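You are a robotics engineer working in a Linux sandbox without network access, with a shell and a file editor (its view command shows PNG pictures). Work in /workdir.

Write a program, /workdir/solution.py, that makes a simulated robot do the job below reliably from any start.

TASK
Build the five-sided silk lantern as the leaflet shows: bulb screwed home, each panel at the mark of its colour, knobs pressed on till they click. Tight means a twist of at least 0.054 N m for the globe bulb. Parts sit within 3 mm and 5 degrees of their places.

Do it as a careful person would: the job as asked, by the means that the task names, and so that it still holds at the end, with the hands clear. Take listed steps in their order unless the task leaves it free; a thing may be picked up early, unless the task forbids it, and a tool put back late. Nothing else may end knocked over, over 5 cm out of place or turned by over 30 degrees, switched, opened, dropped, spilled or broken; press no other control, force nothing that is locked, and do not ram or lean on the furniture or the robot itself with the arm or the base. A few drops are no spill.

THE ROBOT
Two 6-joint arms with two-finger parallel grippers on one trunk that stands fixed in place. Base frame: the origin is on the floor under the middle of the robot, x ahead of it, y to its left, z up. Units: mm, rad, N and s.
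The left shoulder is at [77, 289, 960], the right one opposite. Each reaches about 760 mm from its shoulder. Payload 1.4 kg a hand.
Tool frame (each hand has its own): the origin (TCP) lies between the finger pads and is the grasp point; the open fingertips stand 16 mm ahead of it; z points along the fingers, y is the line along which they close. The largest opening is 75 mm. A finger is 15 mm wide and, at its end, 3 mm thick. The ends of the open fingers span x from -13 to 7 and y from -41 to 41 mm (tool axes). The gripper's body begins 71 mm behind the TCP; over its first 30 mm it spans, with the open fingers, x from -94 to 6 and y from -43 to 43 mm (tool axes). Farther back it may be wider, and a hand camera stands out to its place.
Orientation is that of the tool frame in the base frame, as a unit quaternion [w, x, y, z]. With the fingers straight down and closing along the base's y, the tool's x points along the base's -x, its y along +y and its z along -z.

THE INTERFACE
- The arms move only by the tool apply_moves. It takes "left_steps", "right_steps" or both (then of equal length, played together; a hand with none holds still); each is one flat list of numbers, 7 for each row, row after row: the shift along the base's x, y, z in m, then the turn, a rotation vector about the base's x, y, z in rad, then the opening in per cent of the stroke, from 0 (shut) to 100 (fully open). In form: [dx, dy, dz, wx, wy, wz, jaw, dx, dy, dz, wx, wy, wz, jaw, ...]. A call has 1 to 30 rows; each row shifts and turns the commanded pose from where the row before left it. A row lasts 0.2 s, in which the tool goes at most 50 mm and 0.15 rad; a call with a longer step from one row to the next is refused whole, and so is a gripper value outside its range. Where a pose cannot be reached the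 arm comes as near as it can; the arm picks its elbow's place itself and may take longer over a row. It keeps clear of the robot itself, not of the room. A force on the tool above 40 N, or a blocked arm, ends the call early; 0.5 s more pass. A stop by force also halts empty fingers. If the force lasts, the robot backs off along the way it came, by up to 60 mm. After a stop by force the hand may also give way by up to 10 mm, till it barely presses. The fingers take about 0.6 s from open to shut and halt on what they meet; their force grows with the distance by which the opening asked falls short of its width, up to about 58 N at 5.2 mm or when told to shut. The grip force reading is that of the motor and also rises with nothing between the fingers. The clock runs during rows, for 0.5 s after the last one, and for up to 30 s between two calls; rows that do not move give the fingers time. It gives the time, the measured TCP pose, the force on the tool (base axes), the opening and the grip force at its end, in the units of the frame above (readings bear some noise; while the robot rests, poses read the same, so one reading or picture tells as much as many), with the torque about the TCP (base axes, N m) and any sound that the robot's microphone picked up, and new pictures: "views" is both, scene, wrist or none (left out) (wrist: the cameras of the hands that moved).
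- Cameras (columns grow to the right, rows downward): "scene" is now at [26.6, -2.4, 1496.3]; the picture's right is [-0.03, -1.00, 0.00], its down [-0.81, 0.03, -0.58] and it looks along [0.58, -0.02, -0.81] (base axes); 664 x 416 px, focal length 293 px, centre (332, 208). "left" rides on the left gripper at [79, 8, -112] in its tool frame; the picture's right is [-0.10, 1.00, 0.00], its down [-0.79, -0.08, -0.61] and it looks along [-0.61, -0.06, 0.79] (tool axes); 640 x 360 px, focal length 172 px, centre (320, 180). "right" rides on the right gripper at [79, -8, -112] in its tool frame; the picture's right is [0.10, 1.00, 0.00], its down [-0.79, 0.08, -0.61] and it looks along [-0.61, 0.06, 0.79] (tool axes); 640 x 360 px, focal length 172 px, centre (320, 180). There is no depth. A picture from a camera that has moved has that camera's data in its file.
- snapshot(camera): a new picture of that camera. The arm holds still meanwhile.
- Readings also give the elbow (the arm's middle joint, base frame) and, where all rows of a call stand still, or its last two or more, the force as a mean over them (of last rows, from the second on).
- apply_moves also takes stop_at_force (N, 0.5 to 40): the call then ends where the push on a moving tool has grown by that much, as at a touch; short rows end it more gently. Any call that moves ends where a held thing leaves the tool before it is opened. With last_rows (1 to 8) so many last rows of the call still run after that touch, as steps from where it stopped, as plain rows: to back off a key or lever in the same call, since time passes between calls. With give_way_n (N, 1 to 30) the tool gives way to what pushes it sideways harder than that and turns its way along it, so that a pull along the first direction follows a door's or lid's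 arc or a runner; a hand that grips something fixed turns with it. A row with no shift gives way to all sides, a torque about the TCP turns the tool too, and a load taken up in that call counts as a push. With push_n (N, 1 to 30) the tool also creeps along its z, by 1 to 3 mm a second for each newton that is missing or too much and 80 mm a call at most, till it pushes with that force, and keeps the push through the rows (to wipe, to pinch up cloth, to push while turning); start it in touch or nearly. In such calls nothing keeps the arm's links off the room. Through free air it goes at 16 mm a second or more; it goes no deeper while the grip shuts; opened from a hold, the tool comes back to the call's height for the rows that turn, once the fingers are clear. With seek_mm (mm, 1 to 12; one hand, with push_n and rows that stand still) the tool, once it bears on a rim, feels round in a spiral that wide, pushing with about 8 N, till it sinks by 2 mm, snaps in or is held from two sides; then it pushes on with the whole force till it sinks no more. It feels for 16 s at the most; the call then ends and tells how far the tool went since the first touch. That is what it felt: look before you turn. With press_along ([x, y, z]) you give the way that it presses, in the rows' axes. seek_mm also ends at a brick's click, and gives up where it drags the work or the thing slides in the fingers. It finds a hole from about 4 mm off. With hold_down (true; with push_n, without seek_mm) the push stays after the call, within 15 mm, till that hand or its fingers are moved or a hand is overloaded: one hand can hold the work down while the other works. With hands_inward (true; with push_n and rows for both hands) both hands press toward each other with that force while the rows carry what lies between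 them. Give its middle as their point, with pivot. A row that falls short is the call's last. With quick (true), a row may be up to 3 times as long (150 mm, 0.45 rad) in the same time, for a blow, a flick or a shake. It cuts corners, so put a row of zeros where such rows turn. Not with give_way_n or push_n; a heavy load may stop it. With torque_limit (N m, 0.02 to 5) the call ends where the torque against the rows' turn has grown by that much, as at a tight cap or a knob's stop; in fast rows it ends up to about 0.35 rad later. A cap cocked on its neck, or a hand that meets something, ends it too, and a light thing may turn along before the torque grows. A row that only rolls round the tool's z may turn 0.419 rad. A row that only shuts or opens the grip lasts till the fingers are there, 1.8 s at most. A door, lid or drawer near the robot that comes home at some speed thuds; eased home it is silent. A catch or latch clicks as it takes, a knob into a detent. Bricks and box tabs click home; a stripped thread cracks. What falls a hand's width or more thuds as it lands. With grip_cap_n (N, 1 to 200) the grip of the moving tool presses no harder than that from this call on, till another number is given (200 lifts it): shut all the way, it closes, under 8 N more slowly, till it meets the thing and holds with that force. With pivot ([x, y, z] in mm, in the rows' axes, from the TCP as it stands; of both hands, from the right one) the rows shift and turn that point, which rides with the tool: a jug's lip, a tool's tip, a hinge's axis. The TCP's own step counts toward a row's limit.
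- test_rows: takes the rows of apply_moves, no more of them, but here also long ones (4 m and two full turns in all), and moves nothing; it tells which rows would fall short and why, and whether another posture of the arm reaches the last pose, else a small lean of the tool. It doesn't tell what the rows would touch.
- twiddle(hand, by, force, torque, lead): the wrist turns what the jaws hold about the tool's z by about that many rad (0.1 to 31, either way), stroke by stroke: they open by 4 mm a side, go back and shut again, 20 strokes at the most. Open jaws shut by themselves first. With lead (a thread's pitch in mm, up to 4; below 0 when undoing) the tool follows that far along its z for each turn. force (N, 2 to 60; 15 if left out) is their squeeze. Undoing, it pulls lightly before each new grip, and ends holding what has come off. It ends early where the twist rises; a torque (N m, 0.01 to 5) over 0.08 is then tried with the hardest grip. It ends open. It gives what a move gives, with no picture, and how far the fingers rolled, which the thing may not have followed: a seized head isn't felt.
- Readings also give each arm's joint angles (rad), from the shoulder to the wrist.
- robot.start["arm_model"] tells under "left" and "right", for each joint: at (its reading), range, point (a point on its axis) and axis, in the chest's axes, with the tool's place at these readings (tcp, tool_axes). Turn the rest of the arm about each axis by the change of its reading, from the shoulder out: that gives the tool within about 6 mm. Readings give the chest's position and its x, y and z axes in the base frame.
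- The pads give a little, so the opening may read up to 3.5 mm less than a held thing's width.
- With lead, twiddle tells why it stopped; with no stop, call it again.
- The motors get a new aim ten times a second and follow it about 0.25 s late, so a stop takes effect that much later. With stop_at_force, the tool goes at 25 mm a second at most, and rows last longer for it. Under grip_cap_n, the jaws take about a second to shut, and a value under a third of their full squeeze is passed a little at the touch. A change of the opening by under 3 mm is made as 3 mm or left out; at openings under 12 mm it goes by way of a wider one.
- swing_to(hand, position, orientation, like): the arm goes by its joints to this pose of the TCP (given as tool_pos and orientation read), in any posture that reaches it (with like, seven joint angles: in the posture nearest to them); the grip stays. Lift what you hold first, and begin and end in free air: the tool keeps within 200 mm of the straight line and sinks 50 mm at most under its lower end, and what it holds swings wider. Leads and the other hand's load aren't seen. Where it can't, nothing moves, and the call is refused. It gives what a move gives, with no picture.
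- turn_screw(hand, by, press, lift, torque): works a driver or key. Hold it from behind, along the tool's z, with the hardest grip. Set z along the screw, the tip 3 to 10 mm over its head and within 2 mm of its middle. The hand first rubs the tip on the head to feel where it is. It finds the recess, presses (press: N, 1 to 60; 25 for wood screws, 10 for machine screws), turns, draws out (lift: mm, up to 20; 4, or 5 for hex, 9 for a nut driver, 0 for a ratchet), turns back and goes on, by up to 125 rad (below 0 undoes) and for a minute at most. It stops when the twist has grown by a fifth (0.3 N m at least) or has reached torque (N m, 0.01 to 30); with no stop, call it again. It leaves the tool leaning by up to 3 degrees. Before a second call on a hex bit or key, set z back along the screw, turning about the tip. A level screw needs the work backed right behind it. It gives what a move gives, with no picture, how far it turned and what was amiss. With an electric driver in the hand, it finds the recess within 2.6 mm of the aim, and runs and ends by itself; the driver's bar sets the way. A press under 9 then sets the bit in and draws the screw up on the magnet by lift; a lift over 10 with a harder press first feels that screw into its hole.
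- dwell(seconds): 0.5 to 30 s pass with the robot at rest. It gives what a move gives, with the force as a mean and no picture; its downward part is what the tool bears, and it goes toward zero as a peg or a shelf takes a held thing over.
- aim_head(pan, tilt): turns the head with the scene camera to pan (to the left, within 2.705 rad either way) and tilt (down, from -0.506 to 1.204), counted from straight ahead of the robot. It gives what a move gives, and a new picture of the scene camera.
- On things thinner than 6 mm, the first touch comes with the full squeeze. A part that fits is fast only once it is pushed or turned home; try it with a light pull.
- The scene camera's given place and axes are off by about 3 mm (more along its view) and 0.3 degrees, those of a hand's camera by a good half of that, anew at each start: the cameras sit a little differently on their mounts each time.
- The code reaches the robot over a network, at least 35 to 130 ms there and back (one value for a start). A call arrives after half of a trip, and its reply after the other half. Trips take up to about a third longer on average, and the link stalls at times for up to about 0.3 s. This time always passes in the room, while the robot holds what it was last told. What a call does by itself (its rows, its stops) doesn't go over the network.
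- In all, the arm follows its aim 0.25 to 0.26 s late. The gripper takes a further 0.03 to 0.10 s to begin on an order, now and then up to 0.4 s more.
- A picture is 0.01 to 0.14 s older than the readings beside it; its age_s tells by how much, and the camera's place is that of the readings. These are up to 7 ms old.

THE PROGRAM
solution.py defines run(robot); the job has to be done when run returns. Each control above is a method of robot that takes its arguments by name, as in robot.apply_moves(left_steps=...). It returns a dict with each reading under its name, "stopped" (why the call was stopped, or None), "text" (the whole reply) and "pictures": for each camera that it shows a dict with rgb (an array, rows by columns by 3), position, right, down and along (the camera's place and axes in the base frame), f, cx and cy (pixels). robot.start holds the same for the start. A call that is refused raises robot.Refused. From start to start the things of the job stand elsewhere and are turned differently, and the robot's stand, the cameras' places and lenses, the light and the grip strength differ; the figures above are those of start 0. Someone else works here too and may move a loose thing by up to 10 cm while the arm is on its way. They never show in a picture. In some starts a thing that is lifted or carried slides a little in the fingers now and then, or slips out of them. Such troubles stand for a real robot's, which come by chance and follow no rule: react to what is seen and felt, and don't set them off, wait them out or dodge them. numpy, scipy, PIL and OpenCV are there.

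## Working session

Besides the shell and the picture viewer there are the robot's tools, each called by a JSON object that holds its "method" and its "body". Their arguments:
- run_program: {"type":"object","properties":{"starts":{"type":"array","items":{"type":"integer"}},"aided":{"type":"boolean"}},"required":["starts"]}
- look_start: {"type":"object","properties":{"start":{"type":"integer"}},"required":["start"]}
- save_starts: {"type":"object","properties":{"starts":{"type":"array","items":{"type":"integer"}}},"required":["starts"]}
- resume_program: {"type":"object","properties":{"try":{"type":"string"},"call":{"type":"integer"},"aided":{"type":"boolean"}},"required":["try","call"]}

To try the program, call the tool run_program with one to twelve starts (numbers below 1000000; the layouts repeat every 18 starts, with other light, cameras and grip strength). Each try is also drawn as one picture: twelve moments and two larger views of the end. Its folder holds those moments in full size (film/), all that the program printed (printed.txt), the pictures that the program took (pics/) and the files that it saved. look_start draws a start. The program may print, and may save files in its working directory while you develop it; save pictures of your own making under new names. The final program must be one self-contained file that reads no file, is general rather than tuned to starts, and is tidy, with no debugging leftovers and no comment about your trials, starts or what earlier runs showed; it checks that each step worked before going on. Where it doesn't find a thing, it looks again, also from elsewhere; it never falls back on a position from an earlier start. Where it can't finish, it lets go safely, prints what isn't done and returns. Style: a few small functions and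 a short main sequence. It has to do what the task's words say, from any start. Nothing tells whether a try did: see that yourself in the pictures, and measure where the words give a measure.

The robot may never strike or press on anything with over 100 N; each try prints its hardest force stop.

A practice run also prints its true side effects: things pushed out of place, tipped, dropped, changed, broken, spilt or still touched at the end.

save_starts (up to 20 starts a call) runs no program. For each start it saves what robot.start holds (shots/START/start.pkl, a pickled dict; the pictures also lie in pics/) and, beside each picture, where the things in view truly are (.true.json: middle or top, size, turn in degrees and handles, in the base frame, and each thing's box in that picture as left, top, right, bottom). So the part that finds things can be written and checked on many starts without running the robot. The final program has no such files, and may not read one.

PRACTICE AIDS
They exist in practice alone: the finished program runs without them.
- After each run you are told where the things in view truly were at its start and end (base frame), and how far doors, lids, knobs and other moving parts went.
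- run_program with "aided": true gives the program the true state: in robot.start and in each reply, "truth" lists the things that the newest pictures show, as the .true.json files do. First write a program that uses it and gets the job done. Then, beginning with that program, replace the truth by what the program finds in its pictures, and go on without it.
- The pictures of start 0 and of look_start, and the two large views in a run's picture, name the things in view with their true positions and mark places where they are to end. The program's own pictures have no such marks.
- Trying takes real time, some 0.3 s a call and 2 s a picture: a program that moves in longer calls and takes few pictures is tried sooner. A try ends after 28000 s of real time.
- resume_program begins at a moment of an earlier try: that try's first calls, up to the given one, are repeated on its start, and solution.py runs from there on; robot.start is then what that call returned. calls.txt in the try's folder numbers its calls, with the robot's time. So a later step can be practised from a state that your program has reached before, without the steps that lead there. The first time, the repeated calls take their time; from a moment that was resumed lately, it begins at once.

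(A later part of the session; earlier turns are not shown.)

```bash
cd /workdir; ls; ls dev src runs | head -150; wc -l src/*.py solution.py
```

```text
dev
pics
runs
shots
solution.py
src
start0
tmp
dev:
a1.py
a10.py
a11.py
a12.py
a13.py
a14.py
a15.py
a16.py
a17.py
a18.py
a19.py
a2.py
a20.py
a21.py
a22.py
a23.py
a24.py
a25.py
a26.py
a27.py
a28.py
a29.py
a3.py
a30.py
a31.py
a32.py
a33.py
a34.py
a35.py
a36.py
a37.py
a38.py
a39.py
a4.py
a40.py
a41.py
a42.py
a43.py
a44.py
a45.py
a46.py
a47.py
a48.py
a5.py
a50.py
a51.py
a52.py
a53.py
a54.py
a55.py
a56.py
a57.py
a58.py
a6.py
a7.py
a8.py
a9.py
dry.py
e1.py
e10.py
e11.py
e12.py
e13.py
e14.py
e15.py
e16.py
e17.py
e18.py
e19.py
e2.py
e3.py
e4.py
e5.py
e6.py
e7.py
e8.py
e9.py
ed.py
k2.py
kin.py
lib0.py
mk.sh
mont.py
ov.py
pics.py
st.py
t1.txt
util.py
vis0.py
x0.py

runs:
002_start1
003_start1
004_start1
005_start1
006_start1
007_start1
008_start1
009_start1
010_start1
011_start1
012_start1
013_start1
014_start1
015_start1
016_start1
017_start1
018_start1
019_start1
020_start1
021_start0
021_start1
021_start10
021_start11
021_start12
021_start13
021_start14
021_start15
021_start16
021_start17
021_start2
021_start3
021_start4
021_start5
021_start6
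021_start7
021_start8
021_start9
023_start1
024_start1
025_start1
026_start1
027_start1
028_start1
029_start1
030_start1
031_start1
031_start2
032_start1
032_start2
032_start3
032_start6
033_start3
034_start1
034_start2
034_start6
035_start1
   170 src/p1_geom.py
   304 src/p2_vision.py
   107 src/p3_parts.py
   165 src/p4_arm.py
   187 src/p5_room.py
    92 src/p6_survey.py
    75 src/p7_plan.py
   224 src/p8_skills.py
   164 src/p9_job.py
  1618 solution.py
  3106 total
```

```bash
cd /workdir; cat src/p1*.py src/p2*.py
```

```text
import itertools
import math
from collections import namedtuple

import cv2
import numpy as np
from scipy.linalg import block_diag
from scipy.optimize import linear_sum_assignment
from scipy.sparse.csgraph import dijkstra
from scipy.spatial import ConvexHull
from scipy.spatial.transform import Rotation

# ---------------------------------------------------------------- geometry (mm, rad, 4x4 poses)

rad = math.radians
FIFTH = 2 * math.pi / 5
UP = np.array([0.0, 0.0, 1.0])


def shift(x=0.0, y=0.0, z=0.0):
    pose = np.eye(4)
    pose[:3, 3] = x, y, z
    return pose


def turn(axis, angle):
    """Turn about x, y or z (0, 1, 2); an array of angles gives an array of poses."""
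    i, j = (axis + 1) % 3, (axis + 2) % 3
    pose = np.tile(np.eye(4), np.shape(angle) + (1, 1))
    pose[..., i, i] = pose[..., j, j] = np.cos(angle)
    pose[..., j, i] = np.sin(angle)
    pose[..., i, j] = -np.sin(angle)
    return pose


def inv(pose):
    return np.linalg.inv(pose)


def place(pose, points):
    return np.asarray(points) @ np.swapaxes(pose[..., :3, :3], -1, -2) + (
        pose[..., None, :3, 3] if np.ndim(points) > 1 else pose[..., :3, 3])


def nudged(pose, twist):
    """The pose shifted by twist[:3] and turned about its own origin by twist[3:], in outer axes."""
    out = pose.copy()
    out[:3, :3] = Rotation.from_rotvec(twist[3:]).as_matrix() @ pose[:3, :3]
    out[:3, 3] += twist[:3]
    return out


def twist_to(a, b):
    return np.r_[b[:3, 3] - a[:3, 3], Rotation.from_matrix(b[:3, :3] @ a[:3, :3].T).as_rotvec()]


def raised(pose, height):
    return shift(z=height) @ pose


def unit(v):
    return v / np.maximum(np.linalg.norm(v, axis=-1, keepdims=True), 1e-9)


def heading(v):
    return math.atan2(v[1], v[0])


def wrapped(angle, period=2 * math.pi):
    return (angle + period / 2) % period - period / 2


def upright(point, yaw=0.0):
    return shift(*point) @ turn(2, yaw)


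def set_down(pose):
    """The pose made level, on the table."""
    return upright((*pose[:2, 3], TABLE), heading(pose[:3, 0]))


def spins(count):
    return turn(2, 2 * math.pi * np.arange(count) / count)


def along(direction):
    """A turn that takes z to the direction by the shortest way."""
    azimuth = heading(direction)
    return turn(2, azimuth) @ turn(1, math.atan2(math.hypot(*direction[:2]), direction[2])) @ turn(2, -azimuth)


def polygon(count, radius, z=0.0):
    angles = 2 * math.pi * np.arange(count) / count
    return np.c_[radius * np.cos(angles), radius * np.sin(angles), np.full(count, z)]


def rectangle(xs, ys, z=0.0):
    return np.array([[xs[0], ys[0], z], [xs[1], ys[0], z], [xs[1], ys[1], z], [xs[0], ys[1], z]], float)


def box_corners(xs, ys, zs):
    return np.array(list(itertools.product(xs, ys, zs)), float)


# ---------------------------------------------------------------- arm kinematics

JOINTS = [0, 1, 3, 4, 5, 6]
LIMITS = np.array([[-2.58, -1.53, 0.45, -1.535, 0.04, -2.059], [3.01, 2.05, 3.05, 1.535, 3.1, 2.059]])
UPPER_ARM, FOREARM, WRIST_DROP = 264.0, (245.0, 60.0), 74.0
TOOL = turn(1, math.pi) @ shift(44.0, 0.0, 166.3)


def hand_pose(point, yaw, lean=0.0):
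    """Tool pose with the fingers down and the camera behind; lean tips the fingers towards yaw."""
    return upright(point, yaw) @ turn(1, math.pi - lean)


def hand_poses(point, yaws, leans):
    """The tool poses for all pairs of these yaws and leans, in degrees."""
    return hand_pose(point, *np.radians(list(itertools.product(yaws, leans))).T)


def shoulder(side):
    return np.array([60.0, 300.0 * side, 960.0])


def links(side, q):
    """Frames of the six joints and of the tool; side is +1 for left, and q may be an array of postures."""
    q = np.moveaxis(np.asarray(q), -1, 0)
    steps = [shift(*shoulder(side)) @ turn(2, -side * q[0]),
             shift(x=20) @ turn(1, q[1]),
             shift(z=UPPER_ARM) @ turn(1, q[2] - math.pi / 2),
             shift(FOREARM[0], 0, FOREARM[1]) @ turn(1, q[3] - math.pi / 2),
             shift(z=-WRIST_DROP) @ turn(0, side * (q[4] - math.pi / 2)),
             turn(2, side * q[5]), TOOL]
    return list(itertools.accumulate(steps, np.matmul))


def forward(side, q):
    return links(side, q)[-1]


def jacobian(side, q):
    *frames, tool = links(side, q)
    axes = [f[:3, k] * s for f, k, s in zip(frames, (2, 1, 1, 1, 0, 2), (-side, 1, 1, 1, side, side))]
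    return np.array([np.r_[np.cross(a, tool[:3, 3] - f[:3, 3]), a] for a, f in zip(axes, frames)]).T


def inverse(side, pose):
    """Joint angles for a tool pose (or an array of them); the arm is stretched where it is too far."""
    wrist = pose @ inv(TOOL)
    x, y, z = np.moveaxis(wrist[..., :3, 3] - shoulder(side), -1, 0)
    azimuth = np.arctan2(y, x)
    m = turn(2, -azimuth) @ wrist
    pitch = np.arctan2(m[..., 0, 2], m[..., 2, 2])
    out, up = np.hypot(x, y) - 20 + WRIST_DROP * np.sin(pitch), z + WRIST_DROP * np.cos(pitch)
    fore = math.hypot(*FOREARM)
    bend = np.arccos(np.clip((out ** 2 + up ** 2 - UPPER_ARM ** 2 - fore ** 2) / (2 * UPPER_ARM * fore), -1, 1))
    q2 = np.arctan2(out, up) - np.arctan2(fore * np.sin(bend), UPPER_ARM + fore * np.cos(bend))
    q3 = bend + heading(FOREARM)
    return np.stack([-side * azimuth, q2, q3, pitch + math.pi - q2 - q3,
                     math.pi / 2 - side * np.arcsin(np.clip(m[..., 1, 2], -1, 1)),
                     side * np.arctan2(m[..., 1, 0], m[..., 1, 1])], -1)


def leeway(q):
    """How far the posture is from the nearest joint limit."""
    return np.minimum(q - LIMITS[0], LIMITS[1] - q).min(-1)


# ---------------------------------------------------------------- pictures

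# Hue and its spread (degrees), then the ranges of saturation and brightness, all from log(RGB).
MATERIALS = {
    "wood": (61, 11, 0.27, 1.1, 3.7, 9.0),
    "walnut": (50, 13, 0.3, 1.4, 2.4, 4.3),
    "brass": (74, 10, 0.75, 9.0, 2.8, 9.0),
    "gold": (71, 12, 0.23, 9.0, 2.6, 9.0),
    "white": (0, 999, -1.0, 0.26, 4.85, 9.0),
    "ivory": (65, 18, -1.0, 0.36, 3.9, 9.0),
    "red": (30, 11, 0.6, 9.0, 2.6, 9.0),
    "yellow": (82, 8, 0.6, 9.0, 3.3, 9.0),
    "green": (135, 22, 0.3, 9.0, 2.6, 9.0),
    "blue": (255, 18, 0.35, 9.0, 2.4, 9.0),
    "purple": (303, 18, 0.35, 9.0, 2.4, 9.0),
}
COLOURS = ("red", "yellow", "green", "blue", "purple")
BLENDS = {"silk": dict.fromkeys(COLOURS, 1.0), "glass": {"white": 1.0, "ivory": 0.45},
          "pine": {"wood": 1.0, "walnut": 0.6}}
LAYER = {name: k for k, name in enumerate([*MATERIALS, *BLENDS])}


def within(value, low, high, soft):
    return np.clip(np.minimum(value - low, high - value) / soft + 0.5, 0, 1)


def tones(rgb):
    r, g, b = np.moveaxis(np.log(rgb + 8), -1, 0)
    warm, sunny = r - g, (r + g - 2 * b) / math.sqrt(3)
    return np.degrees(np.arctan2(sunny, warm)), np.hypot(warm, sunny), (r + g + b) / 3


class Picture:
    """A camera picture with its pose and, for each material, a map of how much a pixel looks like it."""

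    def __init__(self, data):
        self.rgb = np.asarray(data["rgb"], np.float32)
        self.focal, self.centre = data["f"], np.array([data["cx"], data["cy"]]) - 0.5
        self.pose = shift(*data["position"])
        self.pose[:3, :3] = Rotation.from_matrix(np.c_[data["right"], data["down"], data["along"]]).as_matrix()
        hue, saturation, brightness = tones(cv2.GaussianBlur(self.rgb, (0, 0), 0.5))
        maps = [np.exp(-0.5 * (wrapped(hue - h, 360) / spread) ** 2) * within(saturation, s0, s1, 0.16)
                * within(brightness, b0, b1, 0.8) for h, spread, s0, s1, b0, b1 in MATERIALS.values()]
        maps += [np.max([share * maps[LAYER[name]] for name, share in blend.items()], 0) for blend in BLENDS.values()]
        self.maps = np.array(maps, np.float32)
        self.maps[:, [0, -1]] = self.maps[:, :, [0, -1]] = 0

    @property
    def eye(self):
        return self.pose[:3, 3]

    def pixels(self, points):
        local = (points - self.eye) @ self.pose[:3, :3]
        return local[..., :2] / np.maximum(local[..., 2:], 1.0) * self.focal + self.centre

    def on_level(self, pixel, z):
        ray = self.pose[:3, :3] @ np.r_[(pixel - self.centre) / self.focal, 1.0]
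        return self.eye + ray * (z - self.eye[2]) / ray[2]

    def contains(self, pixels):
        return np.all((pixels > 3) & (pixels < np.array(self.rgb.shape[1::-1]) - 4), -1)

    def likeness(self, layer, pixels):
        height, width = self.maps.shape[1:]
        u, v = np.moveaxis(pixels + 0.5, -1, 0)
        return self.maps[layer, v.clip(0, height - 1).astype(int), u.clip(0, width - 1).astype(int)]

    def outward(self, points, tangents):
        """Pixels of edge points, and the edges' normals there, pointing away from the material."""
        pixels = self.pixels(points)
        along = unit(self.pixels(points + 0.1 * tangents) - pixels)
        return pixels, np.stack([-along[..., 1], along[..., 0]], -1)

    def find_edges(self, pixels, normals, layers, reach):
        """Offsets along the normals to the nearest steps out of each material, and their quality."""
        steps = np.arange(-reach - 2, reach + 2.01, 0.5)
        line = pixels[:, None] + steps[:, None] * normals[:, None]
        beside = (normals[:, ::-1] * [0.7, -0.7])[:, None]
        profile = sum(cv2.remap(self.rgb, (line + k * beside).astype(np.float32), None, cv2.INTER_CUBIC,
                                borderMode=cv2.BORDER_REPLICATE) for k in (-1, 0, 1)) / 3
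        like = self.likeness(layers[:, None], line)
        slope = np.linalg.norm(profile[:, 2:] - profile[:, :-2], axis=2)
        before, peak, after = slope[:, 1:-3], slope[:, 2:-2], slope[:, 3:-1]
        quality = ((peak >= before) & (peak >= after) & (peak > 5)) * peak / (peak + 15) \
            * like[:, :-6] * (1.25 - like[:, 6:]) * np.exp(-0.5 * (steps[3:-3] / reach) ** 2)
        rows, best = np.arange(len(pixels)), quality.argmax(1)
        a, b, c = before[rows, best], peak[rows, best], after[rows, best]
        return steps[3:-3][best] + 0.25 * (a - c) / np.minimum(a - 2 * b + c, -1e-6), quality[rows, best]


# ---------------------------------------------------------------- shapes, and fitting them to pictures

def hidden(points, eye, solids):
    """Which points have a convex solid between them and the eye."""
    mask = np.zeros(len(points), bool)
    for planes in solids:
        start = points @ planes[:, :3].T + planes[:, 3]
        rate = (eye - points) @ planes[:, :3].T
        cross = -start / np.where(np.abs(rate) < 1e-9, 1e-9, rate)
        enter = np.where(rate <= -1e-9, cross, 0).max(1)
        mask |= np.maximum(enter, 0) < np.where(rate > -1e-9, cross, 1).min(1)
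    return mask


class Shape:
    """The edges that a thing shows, each with its material on the left, and the convex bodies that it is made of.

    A plain thing is of one material throughout, so that only its silhouette shows."""

    def __init__(self, plain=False):
        self.plain, self.edges, self.cones, self.balls, self.bodies, self.corners = plain, [], [], [], [], []

    def face(self, corners, material, step=3.0, cut_out=False, sides=None):
        """A flat face, counter-clockwise from outside; cut_out makes it a patch within that material."""
        corners = np.asarray(corners, float)
        normal = unit(np.cross(corners - corners.mean(0), np.roll(corners, -1, 0) - corners.mean(0)).sum(0))
        for k in range(len(corners)) if sides is None else sides:
            a, b = corners[k], corners[(k + 1) % len(corners)]
            for part in np.linspace(0, 1, max(1, round(np.linalg.norm(b - a) / step)) + 2)[1:-1]:
                self.edges.append([*(a + part * (b - a)), *unit(a - b if cut_out else b - a), LAYER[material],
                                   self.plain, *normal])
        return self

    def prism(self, outline, height, material, step=3.0):
        low, high = np.asarray(outline, float), np.asarray(outline) + height * UP
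        for k in range(len(low)):
            self.face([low[k - 1], low[k], high[k], high[k - 1]], material, step)
        return self.face(high, material, step).face(low[::-1], material, step).body(np.r_[low, high])

    def rim(self, z, radius, material, count=24):
        """The lower end of a cylinder's wall."""
        for x, y, _ in polygon(count, 1.0):
            self.edges.append([radius * x, radius * y, z, -y, x, 0, LAYER[material], self.plain, x, y, 0])
        return self

    def cone(self, low, high, material, step=3.0):
        """A wall turned about z, between two (height, radius) pairs."""
        slope = (high[1] - low[1]) / (high[0] - low[0])
        for z, r in np.linspace(low, high, round((high[0] - low[0]) / step) + 3)[1:-1]:
            self.cones.append([z, r, slope, LAYER[material]])
        return self.turned(low, high)

    def ball(self, z, radius, material):
        self.balls.append((z * UP, radius, LAYER[material]))
        return self.turned(*[(z + radius * math.sin(a), radius * math.cos(a)) for a in np.linspace(-1.3, 1.3, 5)])

    def turned(self, *profile):
        return self.body(np.vstack([polygon(10, r, z) for z, r in profile]))

    def body(self, corners):
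        self.bodies.append(np.unique(ConvexHull(corners).equations.round(5), axis=0))
        self.corners.extend(corners)
        return self

    def solids(self, pose, grow=0.0):
        """The bodies, each as its bounding planes."""
        back = inv(pose)
        return [planes @ back - [0, 0, 0, grow] for planes in self.bodies]

    def distance(self, pose, points):
        """How far the points are from the bodies at the least."""
        local = place(inv(pose), points)
        found = np.maximum(local - np.max(self.corners, 0), np.min(self.corners, 0) - local).max(-1)
        near = found < 70
        found[near] = np.maximum(found[near], np.min(
            [(local[near] @ planes[:, :3].T + planes[:, 3]).max(-1) for planes in self.bodies], 0))
        return found

    def filling(self):
        """Points about a finger's width apart that fill the bodies."""
        ticks = [np.linspace(a, b, int((b - a) / 14) + 2) for a, b in zip(np.min(self.corners, 0), np.max(self.corners, 0))]
        points = box_corners(*ticks)
        return np.r_[points[self.distance(np.eye(4), points) < 4], self.corners[::3]]

    def outline(self, pose, eye, others=()):
        """Points, tangents and materials of the edges that can be seen from the eye."""
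        local = place(inv(pose), eye)
        edges, parts = np.reshape(self.edges, (-1, 11)), [np.zeros((0, 7))]
        edges = edges[(unit(local - edges[:, :3]) * edges[:, 8:]).sum(1) > 0.1 * (1 - edges[:, 7]), :8]
        z, r, slope, layer = np.reshape(self.cones, (-1, 4)).T
        cosine = (r + slope * (local[2] - z)) / math.hypot(*local[:2])
        for angle in heading(local) + np.arccos(cosine.clip(-1, 1)) * [[-1], [1]]:
            normals = np.c_[np.cos(angle), np.sin(angle), -slope]
            points = np.c_[r[:, None] * normals[:, :2], z]
            parts.append(np.c_[points, unit(np.cross(local - points, normals)), layer][np.abs(cosine) < 1])
        for centre, radius, layer in self.balls:
            sine = min(radius / np.linalg.norm(local - centre), 1.0)
            normals = polygon(round(9 * radius ** 0.5), math.sqrt(1 - sine ** 2), sine) @ along(local - centre)[:3, :3].T
            points = centre + radius * normals
            parts.append(np.c_[points, unit(np.cross(local - points, normals)), np.full(len(points), layer)])
        found = np.r_[edges, np.insert(np.vstack(parts), 7, self.plain, 1)]
        points, tangents = place(pose, found[:, :3]), found[:, 3:6] @ pose[:3, :3].T
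        behind = points + 200 * found[:, 7:] * unit(points - eye)
        seen = ~hidden(behind, eye, self.solids(pose, -0.2)) & ~hidden(points, eye, others)
        return points[seen], tangents[seen], found[seen, 6].astype(int)


class Group:
    """Shapes that are fast to each other, each given with its pose in the group's frame."""

    def __init__(self, *members):
        self.members = list(members)

    def solids(self, pose, grow=0.0):
        return [solid for shape, at in self.members for solid in shape.solids(pose @ at, grow)]

    def distance(self, pose, points):
        return np.min([shape.distance(pose @ at, points) for shape, at in self.members], 0)

    def outline(self, pose, eye, others=()):
        solids = [shape.solids(pose @ at, -0.3) for shape, at in self.members]
        parts = [shape.outline(pose @ at, eye, sum(solids[:k] + solids[k + 1:], list(others)))
                 for k, (shape, at) in enumerate(self.members)]
        return tuple(map(np.concatenate, zip(*parts)))


def scores(picture, outline, origin, twists, gaps):
    """How well an outline parts its materials from the rest, when nudged by each twist; gaps are in pixels."""
    points, tangents, layers = (values[::len(outline[0]) // 100 + 1] for values in outline)
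    points = points + twists[:, None, :3] + np.cross(twists[:, None, 3:], points - origin)
    pixels, normals = picture.outward(points, tangents)
    normals *= np.resize(gaps, len(layers))[:, None]
    parted = picture.likeness(layers, pixels - normals) - picture.likeness(layers, pixels + normals)
    return parted.sum(1) / max(len(layers), 8)


def narrow(picture, others, shape, expected, covariance, random):
    """Draw poses from the covariance, and then ever closer round those that suit the picture best."""
    root, mean, scatter = np.linalg.cholesky(covariance), np.zeros(6), 1.3 * np.eye(6)
    outline = shape.outline(expected, picture.eye, others)
    size = picture.focal / np.linalg.norm(picture.eye - expected[:3, 3])
    for widest in np.clip(size * np.array([9, 7, 5, 3, 2]), 2.5, 16):
        draws = mean + random.normal(size=(800, 6)) @ scatter.T
        merit = scores(picture, outline, expected[:3, 3], draws @ root.T, np.geomspace(2, widest, 3))
        best = draws[np.argsort(0.003 * (draws ** 2).sum(1) - merit)[:20]]
        mean, scatter = best[:8].mean(0), np.linalg.cholesky(np.cov(best.T) + 0.1 * scatter @ scatter.T)
    return nudged(expected, root @ best[0])


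def locate(picture, others, shape, expected, covariance, enough=0.85, tries=6):
    """The best of some fits that start from the expected pose and from different searches."""
    random, task = np.random.default_rng(0), (picture, others, shape, expected, covariance)
    fits = [Fit(*task, reaches=(8, 6, 4, 3, 2, 1.5))]
    while len(fits) <= tries and not any(fit.share > enough for fit in fits):
        fits.append(Fit(*task, narrow(*task, random)))
    return max(fits, key=lambda fit: fit.count * fit.share)


def scan(picture, shape, cells, step, others=(), allowed=None):
    """The poses that suit the picture best, one for each cell: a pose that is shifted over a square of 100 mm."""
    ticks = np.arange(-50, 50, step)
    twists = np.c_[box_corners(ticks, ticks, [0]), np.zeros((len(ticks) ** 2, 3))]
    found = []
    for cell in cells:
        free = twists[allowed(cell, twists[:, :3])] if allowed else twists
        if len(free):
            merit = scores(picture, shape.outline(cell, picture.eye, others), cell[:3, 3], free, (1.5, 0.4 * step))
            found.append((merit.max(), nudged(cell, free[merit.argmax()])))
    return [pose for _, pose in sorted(found, key=lambda pair: -pair[0])]


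def spread(sigmas, about=np.eye(4), thing=None):
    """Covariance of a thing's twist from standard deviations (mm and degrees) along and about a frame's axes."""
    root = np.kron(np.eye(2), about[:3, :3]) * np.r_[sigmas[:3], np.radians(sigmas[3:])]
    if thing is not None:
        root[:3] += np.cross(root[3:].T, thing[:3, 3] - about[:3, 3]).T
    return root @ root.T


class Fit:
    """A shape's pose fitted to the edges in a picture, held near an expected pose; other solids may hide it in part."""
    EDGE_NOISE = 0.5

    def __init__(self, picture, others, shape, expected, covariance, start=None, reaches=(5, 4, 3, 2, 1.5)):
        self.pose = expected if start is None else start
        prior = np.linalg.inv(covariance)
        for reach in reaches:
            rows, gaps, quality = self.measure(picture, others, shape, reach)
            step, off = np.zeros(6), twist_to(self.pose, expected)
            for _ in range(5):
                misfit = gaps - rows @ step
                weights = (quality > 0.08) / (1 + (misfit / (0.3 * reach)) ** 2) ** 2 / self.EDGE_NOISE ** 2
                self.information = rows.T * weights @ rows
                step = np.linalg.solve(self.information + prior, rows.T @ (weights * gaps) + prior @ off)
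            self.pose = nudged(self.pose, step)
        self.covariance = np.linalg.inv(self.information + prior)
        self.count = int(((quality > 0.08) & (np.abs(misfit) < 0.6)).sum())
        self.share = self.count / max(len(gaps), 14)
        self.good = self.share > 0.5

    def measure(self, picture, others, shape, reach):
        points, tangents, layers = shape.outline(self.pose, picture.eye, others)
        pixels, normals = picture.outward(points, tangents)
        keep = picture.contains(pixels)
        if not keep.any():
            return np.zeros((0, 6)), np.zeros(0), np.zeros(0)
        points, pixels, normals = points[keep], pixels[keep], normals[keep]
        depth = (points - picture.eye) @ picture.pose[:3, 2]
        pull = np.c_[normals * picture.focal, -((pixels - picture.centre) * normals).sum(1)] / depth[:, None]
        pull = pull @ picture.pose[:3, :3].T
        rows = np.c_[pull, np.cross(points - self.pose[:3, 3], pull)]
        return (rows, *picture.find_edges(pixels, normals, layers[keep], reach))
```

```bash
cd /workdir; cat src/p3*.py src/p4*.py
```

```text
# ---------------------------------------------------------------- the parts (origins on their undersides)

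TABLE, DECK, SOCKET_TOP, HOLE_RADIUS = 740.0, 34.2, 60.0, 72.2
POST_HEIGHT, PIN_LENGTH, TENON_LENGTH = 111.7, 18.2, 14.0
PANEL_HEIGHT, RING_HEIGHT, GLOBE_HEIGHT, KNOB_HEIGHT = 110.0, 10.0, 44.5, 10.4
BULB_CAUGHT, BULB_HOME = 51.5, 46.0
KEY = np.array([[-5.4, -6.3, 0], [1.0, -6.3, 0], [8.35, 0, 0], [1.0, 6.3, 0], [-5.4, 6.3, 0]])


def corner(k):
    return turn(2, k * FIFTH) @ shift(HOLE_RADIUS, 0, DECK)


def side(k):
    """Frame in the middle between posts k and k + 1, with x along the side."""
    return turn(2, (k + 0.5) * FIFTH) @ shift(HOLE_RADIUS * math.cos(FIFTH / 2), 0, DECK) @ turn(2, math.pi / 2)


def base_shape():
    shape = Shape().face(polygon(5, 95.06, DECK), "wood")
    for k in range(5):
        shape.face(place(side(k), rectangle((-16, 16), (-16.6, -7.2))), "wood", cut_out=True, sides=(1, 2, 3))
        shape.face(place(corner(k), KEY), "wood", cut_out=True)
    shape.body(np.r_[polygon(5, 95.06), polygon(5, 95.06, DECK)]).body(np.r_[polygon(5, 106), polygon(5, 106, 16)])
    return shape.turned((DECK, 18.5), (SOCKET_TOP + 1, 16))


def post_shape():
    shape, tip = Shape().cone((0, 11.3), (POST_HEIGHT, 11.3), "walnut", 4).rim(0, 11.3, "walnut", 56), POST_HEIGHT + PIN_LENGTH - 2.9
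    shape.cone((POST_HEIGHT, 2.9), (tip, 2.9), "brass", 2).rim(POST_HEIGHT, 2.9, "brass", 16).ball(tip, 2.9, "brass")
    for groove, lip in itertools.product((-126, 126), (-1, 1)):
        strip = [[11.3, 0, 0], [11.3, lip, 0], [11.3, lip, POST_HEIGHT], [11.3, 0, POST_HEIGHT]]
        shape.face(place(turn(2, rad(groove + 12.8 * lip)), strip[::lip]), "walnut", 8, sides=[3])
    return shape.turned((-TENON_LENGTH, 6), (0, 6))


def ring_shape():
    shape = Shape().face(polygon(5, 93.0, RING_HEIGHT), "wood").face(polygon(5, 50.2, RING_HEIGHT), "wood", cut_out=True)
    band = [polygon(5, radius, z)[:2] for radius in (50.2, 93.0) for z in (0, RING_HEIGHT)]
    for k in range(5):
        shape.face(polygon(8, 3.9) + polygon(5, HOLE_RADIUS, RING_HEIGHT)[k], "wood", cut_out=True)
        shape.body(place(turn(2, k * FIFTH), np.vstack(band)))
    return shape


def bulb_shape():
    shape = Shape(plain=True).ball(GLOBE_HEIGHT, 20.5, "glass").cone((12.4, 9.9), (35, 18.1), "glass")
    return shape.rim(12.4, 9.9, "glass").turned((0, 6.2), (12.4, 6.2))


def panel_rack_shape():
    shape = Shape().prism(rectangle((-46, 46), (-95.7, 95.7)), 23, "pine")
    for y, end in itertools.product(range(-72, 73, 36), spins(2)):
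        shape.face(place(end, rectangle((36, 46), (y - 3, y + 3), 23)), "pine", cut_out=True, sides=(0, 2))
        shape.face(place(end, [[46, y - 3, 6], [46, y + 3, 6], [46, y + 3, 23], [46, y - 3, 23]]), "pine", cut_out=True, sides=(0, 1, 3))
    return shape


def gripper_shape(opening):
    """The fingers and the body of a hand, in the tool frame."""
    shape = Shape().body(box_corners((-96, 10), (-50, 50), (-200, -68)))
    for sign in (-1, 1):
        sections = [box_corners((back, 7), sign * (opening / 2 + np.array(faces)), [z])
                    for z, back, faces in ((17, -9, (1, 3)), (-10, -26, (2, 9)), (-70, -94, (6, 26)))]
        shape.body(np.vstack(sections[:2])).body(np.vstack(sections[1:]))
    return shape


def furniture_shape():
    """What stands round the work place, from the front left corner of the table's green top."""
    shape = Shape().body(box_corners((135, 700), (17, 600), (0, 122))).body(box_corners((290, 700), (60, 600), (0, 270)))
    return shape.body(box_corners((355, 700), (-490, -1500), (0, 275))).body(box_corners((0, 355), (-960, -1500), (0, 110)))


BASE, POST, RING, BULB = base_shape(), post_shape(), ring_shape(), bulb_shape()
HOLDER = Shape(plain=True).prism(polygon(20, 25), 15, "gold", 9)
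KNOB = Shape(plain=True).ball(KNOB_HEIGHT, 9.75, "gold").cone((0, 6.5), (7, 9.1), "gold", 1.5).rim(0, 6.5, "gold")
PANELS = {colour: Shape(plain=True).prism(rectangle((-37, 37), (-2, 2)), PANEL_HEIGHT, colour, 4)
          for colour in (*COLOURS, "silk")}
LEAFLET = Shape().face([[0, 0, 0], [0, -425, 0], [155, -425, 260], [155, 0, 260]], "white", 6)
LEAFLET_STAND = Shape().body([[x, y, z] for y in (5, -430) for x, z in ((-5, 0), (145, 265), (300, 0), (300, 265))])
TABLE_TOP = Shape().face(rectangle((0, 330), (-700, 0)), "wood", 6, cut_out=True, sides=(2, 3))
POST_RACK = Shape().prism(rectangle((-27.5, 27.5), (-115, 115)), 30, "pine")
PANEL_RACK = panel_rack_shape()
POST_BORES = [shift(0, 45 * k, 18) @ turn(2, math.pi) for k in range(2, -3, -1)]
PANEL_SLOTS = [shift(0, 36 * k, 6) for k in range(2, -3, -1)]
LYING_BULB = shift(z=5.5) @ turn(1, rad(70.5))

# How a sort of part is handled: tool poses in its frame; turns that leave it the same; the opening before the grip,
# the width in it and the squeeze; how far it is lifted; the height over its seat at which it starts to go in; the tip
# that goes in first; and how far it may sit off in the fingers (mm and degrees in the tool's axes).
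Kind = namedtuple("Kind", "grasps turns opening width squeeze lift entry tip slip")
BASES = Kind(hand_poses((0, 0, 55), range(0, 360, 12), range(0, 31, 10)), spins(1), 56, 31.5, 200, 0, 0, 0, None)
BULBS = Kind(np.array([grasp @ turn(2, rad(roll)) @ shift(z=-6) for roll in (0, -18, 18)
                       for grasp in hand_poses((0, 0, GLOBE_HEIGHT), [0], range(-70, 71, 10))]),
             spins(24), 54, 38.3, 25, 50, 8.5, 0.0, (2.5, 1.5, 1.0, 3, 4, 3))
POSTS = Kind(hand_poses((0, 0, 100), range(0, 360, 6), range(0, 41, 10)),
             spins(1), 36, 21.6, 200, 50, TENON_LENGTH, -TENON_LENGTH, (2.5, 1.5, 0.2, 0.7, 3, 1))
SILKS = Kind(np.concatenate([hand_poses((x, 0, 92), [0], range(-10, 51, 10)) for x in (0, -10, 10)]),
             spins(2), 20, 3.0, 200, 100, POST_HEIGHT, 0.0, (0.2, 1.5, 0.2, 0.7, 0.1, 0.7))
RINGS = Kind(np.array([side(0) @ shift(z=-DECK + 2 + 6 * abs(pose[2, 0])) @ pose @ shift(z=-16)
                       for pose in hand_poses((0, 0, 0), (0, 180), range(-20, 31, 10))]),
             spins(5), 54, 33.6, 200, 40, PIN_LENGTH, 0.0, (1.5, 1.5, 1.5, 1.5, 1.5, 1.0))
KNOBS = Kind(hand_poses((0, 0, KNOB_HEIGHT), [0], range(-30, 41, 10)) @ shift(z=-10.5),
             spins(24), 34, 18.0, 200, 40, PIN_LENGTH - RING_HEIGHT, 0.0, (1.5, 1.5, 0.2, 0.2, 0.2, 0.1))


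# ---------------------------------------------------------------- the arms

STIFFNESS = np.array([80, 80, 70, 12, 12, 10]) * 1e3
SLACK = np.array([[-7, -23, -19, -10, -9, -10], [7, 23, 12, 10, 9, 10]]) * 1e-3
BACKLASH = 2.2e-3
OFFSET_DOUBT = np.r_[np.radians([1.5, 2.0, 2.0, 3.0, 2.5, 2.5]), 5.0, 5.0, 4.0]
STROKE = 75.0


class Setback(Exception):
    """A step did not work out; if that is because a thing was not found at its place, this names it."""

    def __init__(self, text, astray=None):
        super().__init__(text)
        self.astray = astray


class Arm:
    """An arm, steered by joint angles; what its camera sees corrects the offsets of its joint readings."""

    def __init__(self, robot, name):
        self.robot, self.name, self.side = robot, name, 1 if name == "left" else -1
        self.offsets, self.drift = np.zeros(9), OFFSET_DOUBT ** 2
        self.q = self.held = self.hold = self.hold_doubt = self.way_out = None
        self.read(robot.start)
        self.aim, self.push, self.jaw, self.adrift = self.q, 0.0, STROKE, True
        self.mount = inv(self.pose) @ Picture(robot.start["pictures"][name]).pose

    def read(self, reply):
        value = {key[len(self.name) + 1:]: v for key, v in reply.items() if key.startswith(self.name)}
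        q = np.array(value["joint angles"])[JOINTS]
        q += np.linalg.pinv(jacobian(self.side, q)[:3]) @ (value["tool_pos"] - forward(self.side, q)[:3, 3])
        if self.q is not None:
            q[0] = np.clip(self.q[0], q[0] - BACKLASH, q[0] + BACKLASH)
            moved = np.minimum(np.abs(q - self.q), 0.5)
            self.drift += np.r_[0.01 * moved + 0.0007, np.full(3, 2.0 * moved.max())] ** 2
        self.q, self.opening, self.reply, self.picture = q, value["opening"], reply, None
        self.force, self.twist = np.array(value.get("mean force", value["wrist_force"])), value["wrist_torque"][2]
        self.correct(0.0)

    def correct(self, change):
        self.offsets = self.offsets + change
        if self.held:
            self.held.pose = self.pose @ self.hold

    @property
    def pose(self):
        return shift(*self.offsets[6:]) @ forward(self.side, self.q + self.offsets[:6])

    @property
    def grips(self):
        """Whether the opening is that of the part that should be in the fingers."""
        return abs(self.opening - self.held.kind.width) < min(3.0, self.held.kind.width / 2)

    def posture(self, pose):
        return inverse(self.side, shift(*-self.offsets[6:]) @ pose) - self.offsets[:6]

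    def play(self, aims, jaw=None, rest=1, **options):
        """Send postures as rows, split where they are too far apart, and then some rows of rest."""
        self.jaw = min(self.jaw if jaw is None else jaw, STROKE)
        aims = [self.aim, *np.clip(aims, LIMITS[0], LIMITS[1])]
        aims += aims[-1:] * rest
        rows = [[*twist * [1e-3, 1e-3, 1e-3, 1, 1, 1], self.jaw / STROKE * 100]
                for a, b in zip(aims, aims[1:]) for twist in self.steps(a, b)]
        self.aim = aims[-1]
        for first in range(0, len(rows), 30):
            steps = {self.name + "_steps": np.ravel(rows[first:first + 30]).tolist()}
            self.read(self.robot.apply_moves(**steps, **options))
            if self.reply["stopped"] or "out of reach" in self.reply["text"]:
                self.aim, self.push, self.adrift = self.q, 0.0, True
                raise Setback("the %s arm was stopped: %s" % (self.name, self.reply["stopped"] or "out of reach"))

    def steps(self, a, b):
        for count in itertools.count(1):
            poses = forward(self.side, np.linspace(a, b, count + 1))
            twists = np.array([twist_to(*pair) for pair in zip(poses, poses[1:])])
            if np.all(np.linalg.norm(twists.reshape(-1, 2, 3), axis=2) < [48, 0.14]):
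                return twists

    def swing(self, q):
        """Go to a posture in a way that also tells the robot afresh where it is meant to be."""
        pose = forward(self.side, q)
        x, y, z, w = Rotation.from_matrix(pose[:3, :3]).as_quat()
        self.read(self.robot.swing_to(hand=self.name, position=pose[:3, 3].tolist(), orientation=[w, x, y, z],
                                      like=np.insert(q, 2, 0.0).tolist()))
        self.aim, self.push, self.adrift = q, 0.0, False

    def follow(self, postures, push=0.0, **options):
        """Pass through the postures, leading each joint by its friction, and bearing down with a push (N)."""
        give = -jacobian(self.side, self.q)[2] / STIFFNESS
        aims, lead, last = [], np.clip(self.aim - self.q - self.push * give, *(1.3 * SLACK)), self.q
        for q, force in zip(postures, np.linspace(self.push, push, 4)[1:].tolist() + [push] * len(postures)):
            step = q - last
            least = SLACK * np.interp(np.abs(step), (0.003, 0.015), (0.55, 0.9))
            lead = np.where(step > 3e-4, np.maximum(lead, least[1]), np.where(step < -3e-4, np.minimum(lead, least[0]), lead))
            aims.append(q + lead + force * give)
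            last = q
        aims[-1], self.push = last + lead + push * give, push
        self.play(aims, **options)

    def glide(self, goal, step=15.0, **options):
        """Move the tool along a straight line."""
        start = self.pose
        twist = twist_to(start, goal)
        count = int(max(np.linalg.norm(twist[:3]), 250 * np.linalg.norm(twist[3:])) / step) + 1
        self.follow([self.posture(nudged(start, twist * (k + 1) / count)) for k in range(count)], **options)

    def aside(self, twists, point):
        """Postures that shift a point sideways and turn it about the vertical, with the light joints alone."""
        joints = [0, 3, 4, 5]
        weights = np.array([1, 1, 0.1, 15, 15, 60])
        postures = np.tile(self.q, (len(twists), 1))
        postures[:, joints] += np.linalg.lstsq((self.sway(point)[:, joints].T * weights).T, (twists * weights).T, None)[0].T
        return postures

    def settle(self, goal, within=0.7, tip=np.zeros(3), tries=4, by_dip=False):
        """Repeat small sideways corrections until a point that rides with the tool is over its goal, or would dip onto it."""
        for _ in range(tries):
            miss, arc = twist_to(self.pose @ shift(*tip), goal @ shift(*tip)), self.sway(place(self.pose, tip))[:, 1]
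            miss -= miss[2] * (arc / arc[2] if by_dip else np.eye(6)[2])
            if np.linalg.norm(miss[:2]) < within and abs(miss[5]) < 0.015 * within:
                return
            self.follow(self.aside(miss[None], place(self.pose, tip)))

    def dip(self, depth):
        """Lower or raise the tool by the shoulder alone; friction keeps the other joints just where they are."""
        goal, aim, self.push = self.pose[2, 3] - depth, self.q + 0.3 * (self.aim - self.q), 0.0
        aim[1] = self.q[1] + (0.02 if depth > 0 else -0.014)
        for _ in range(3):
            aim[1] += (goal - self.pose[2, 3]) / jacobian(self.side, self.q)[2, 1]
            self.play(np.linspace(self.aim, aim, 4)[1:])
            if (self.pose[2, 3] - goal) * np.sign(depth) < 1.5 or self.force[2] * np.sign(depth) > 3.5:
                return

    def stir(self, goal, tip, radius, yaw, push):
        """Bear down lightly and move the tip round its goal in widening loops, so that it finds its hole."""
        phase = np.linspace(0, 1, 28)
        size = np.abs(np.sin(math.pi * phase ** 1.5)) ** 0.7
        loops = np.c_[radius * np.sin(22 * phase), radius * np.sin(17 * phase + 1), np.zeros((28, 3)), yaw * np.sin(13 * phase)]
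        miss = twist_to(self.pose @ shift(*tip), goal @ shift(*tip)) * [1, 1, 0, 0, 0, 1]
        self.follow(self.aside(miss + size[:, None] * loops, place(self.pose, tip)), push)

    def bear(self, push):
        self.follow([self.q] * 4, push, rest=2)

    def grip(self, opening, **options):
        self.play([self.aim], jaw=opening, rest=4, **options)

    def withdraw(self):
        """Leave a tight place by the way that was noted on going in."""
        way_out, self.way_out = self.way_out, None
        if way_out is not None:
            self.glide(way_out, 12)

    def look(self):
        self.picture = self.picture or Picture(self.robot.snapshot(camera=self.name)["pictures"][self.name])
        self.picture.pose = self.pose @ self.mount
        return self.picture

    def sway(self, point):
        """How a change of the offsets moves a frame at this point that rides with the tool."""
        rates = np.c_[jacobian(self.side, self.q + self.offsets[:6]), np.eye(6, 3)]
        return np.r_[rates[:3] + np.cross(rates[3:].T, point - self.pose[:3, 3]).T, rates[3:]]
```

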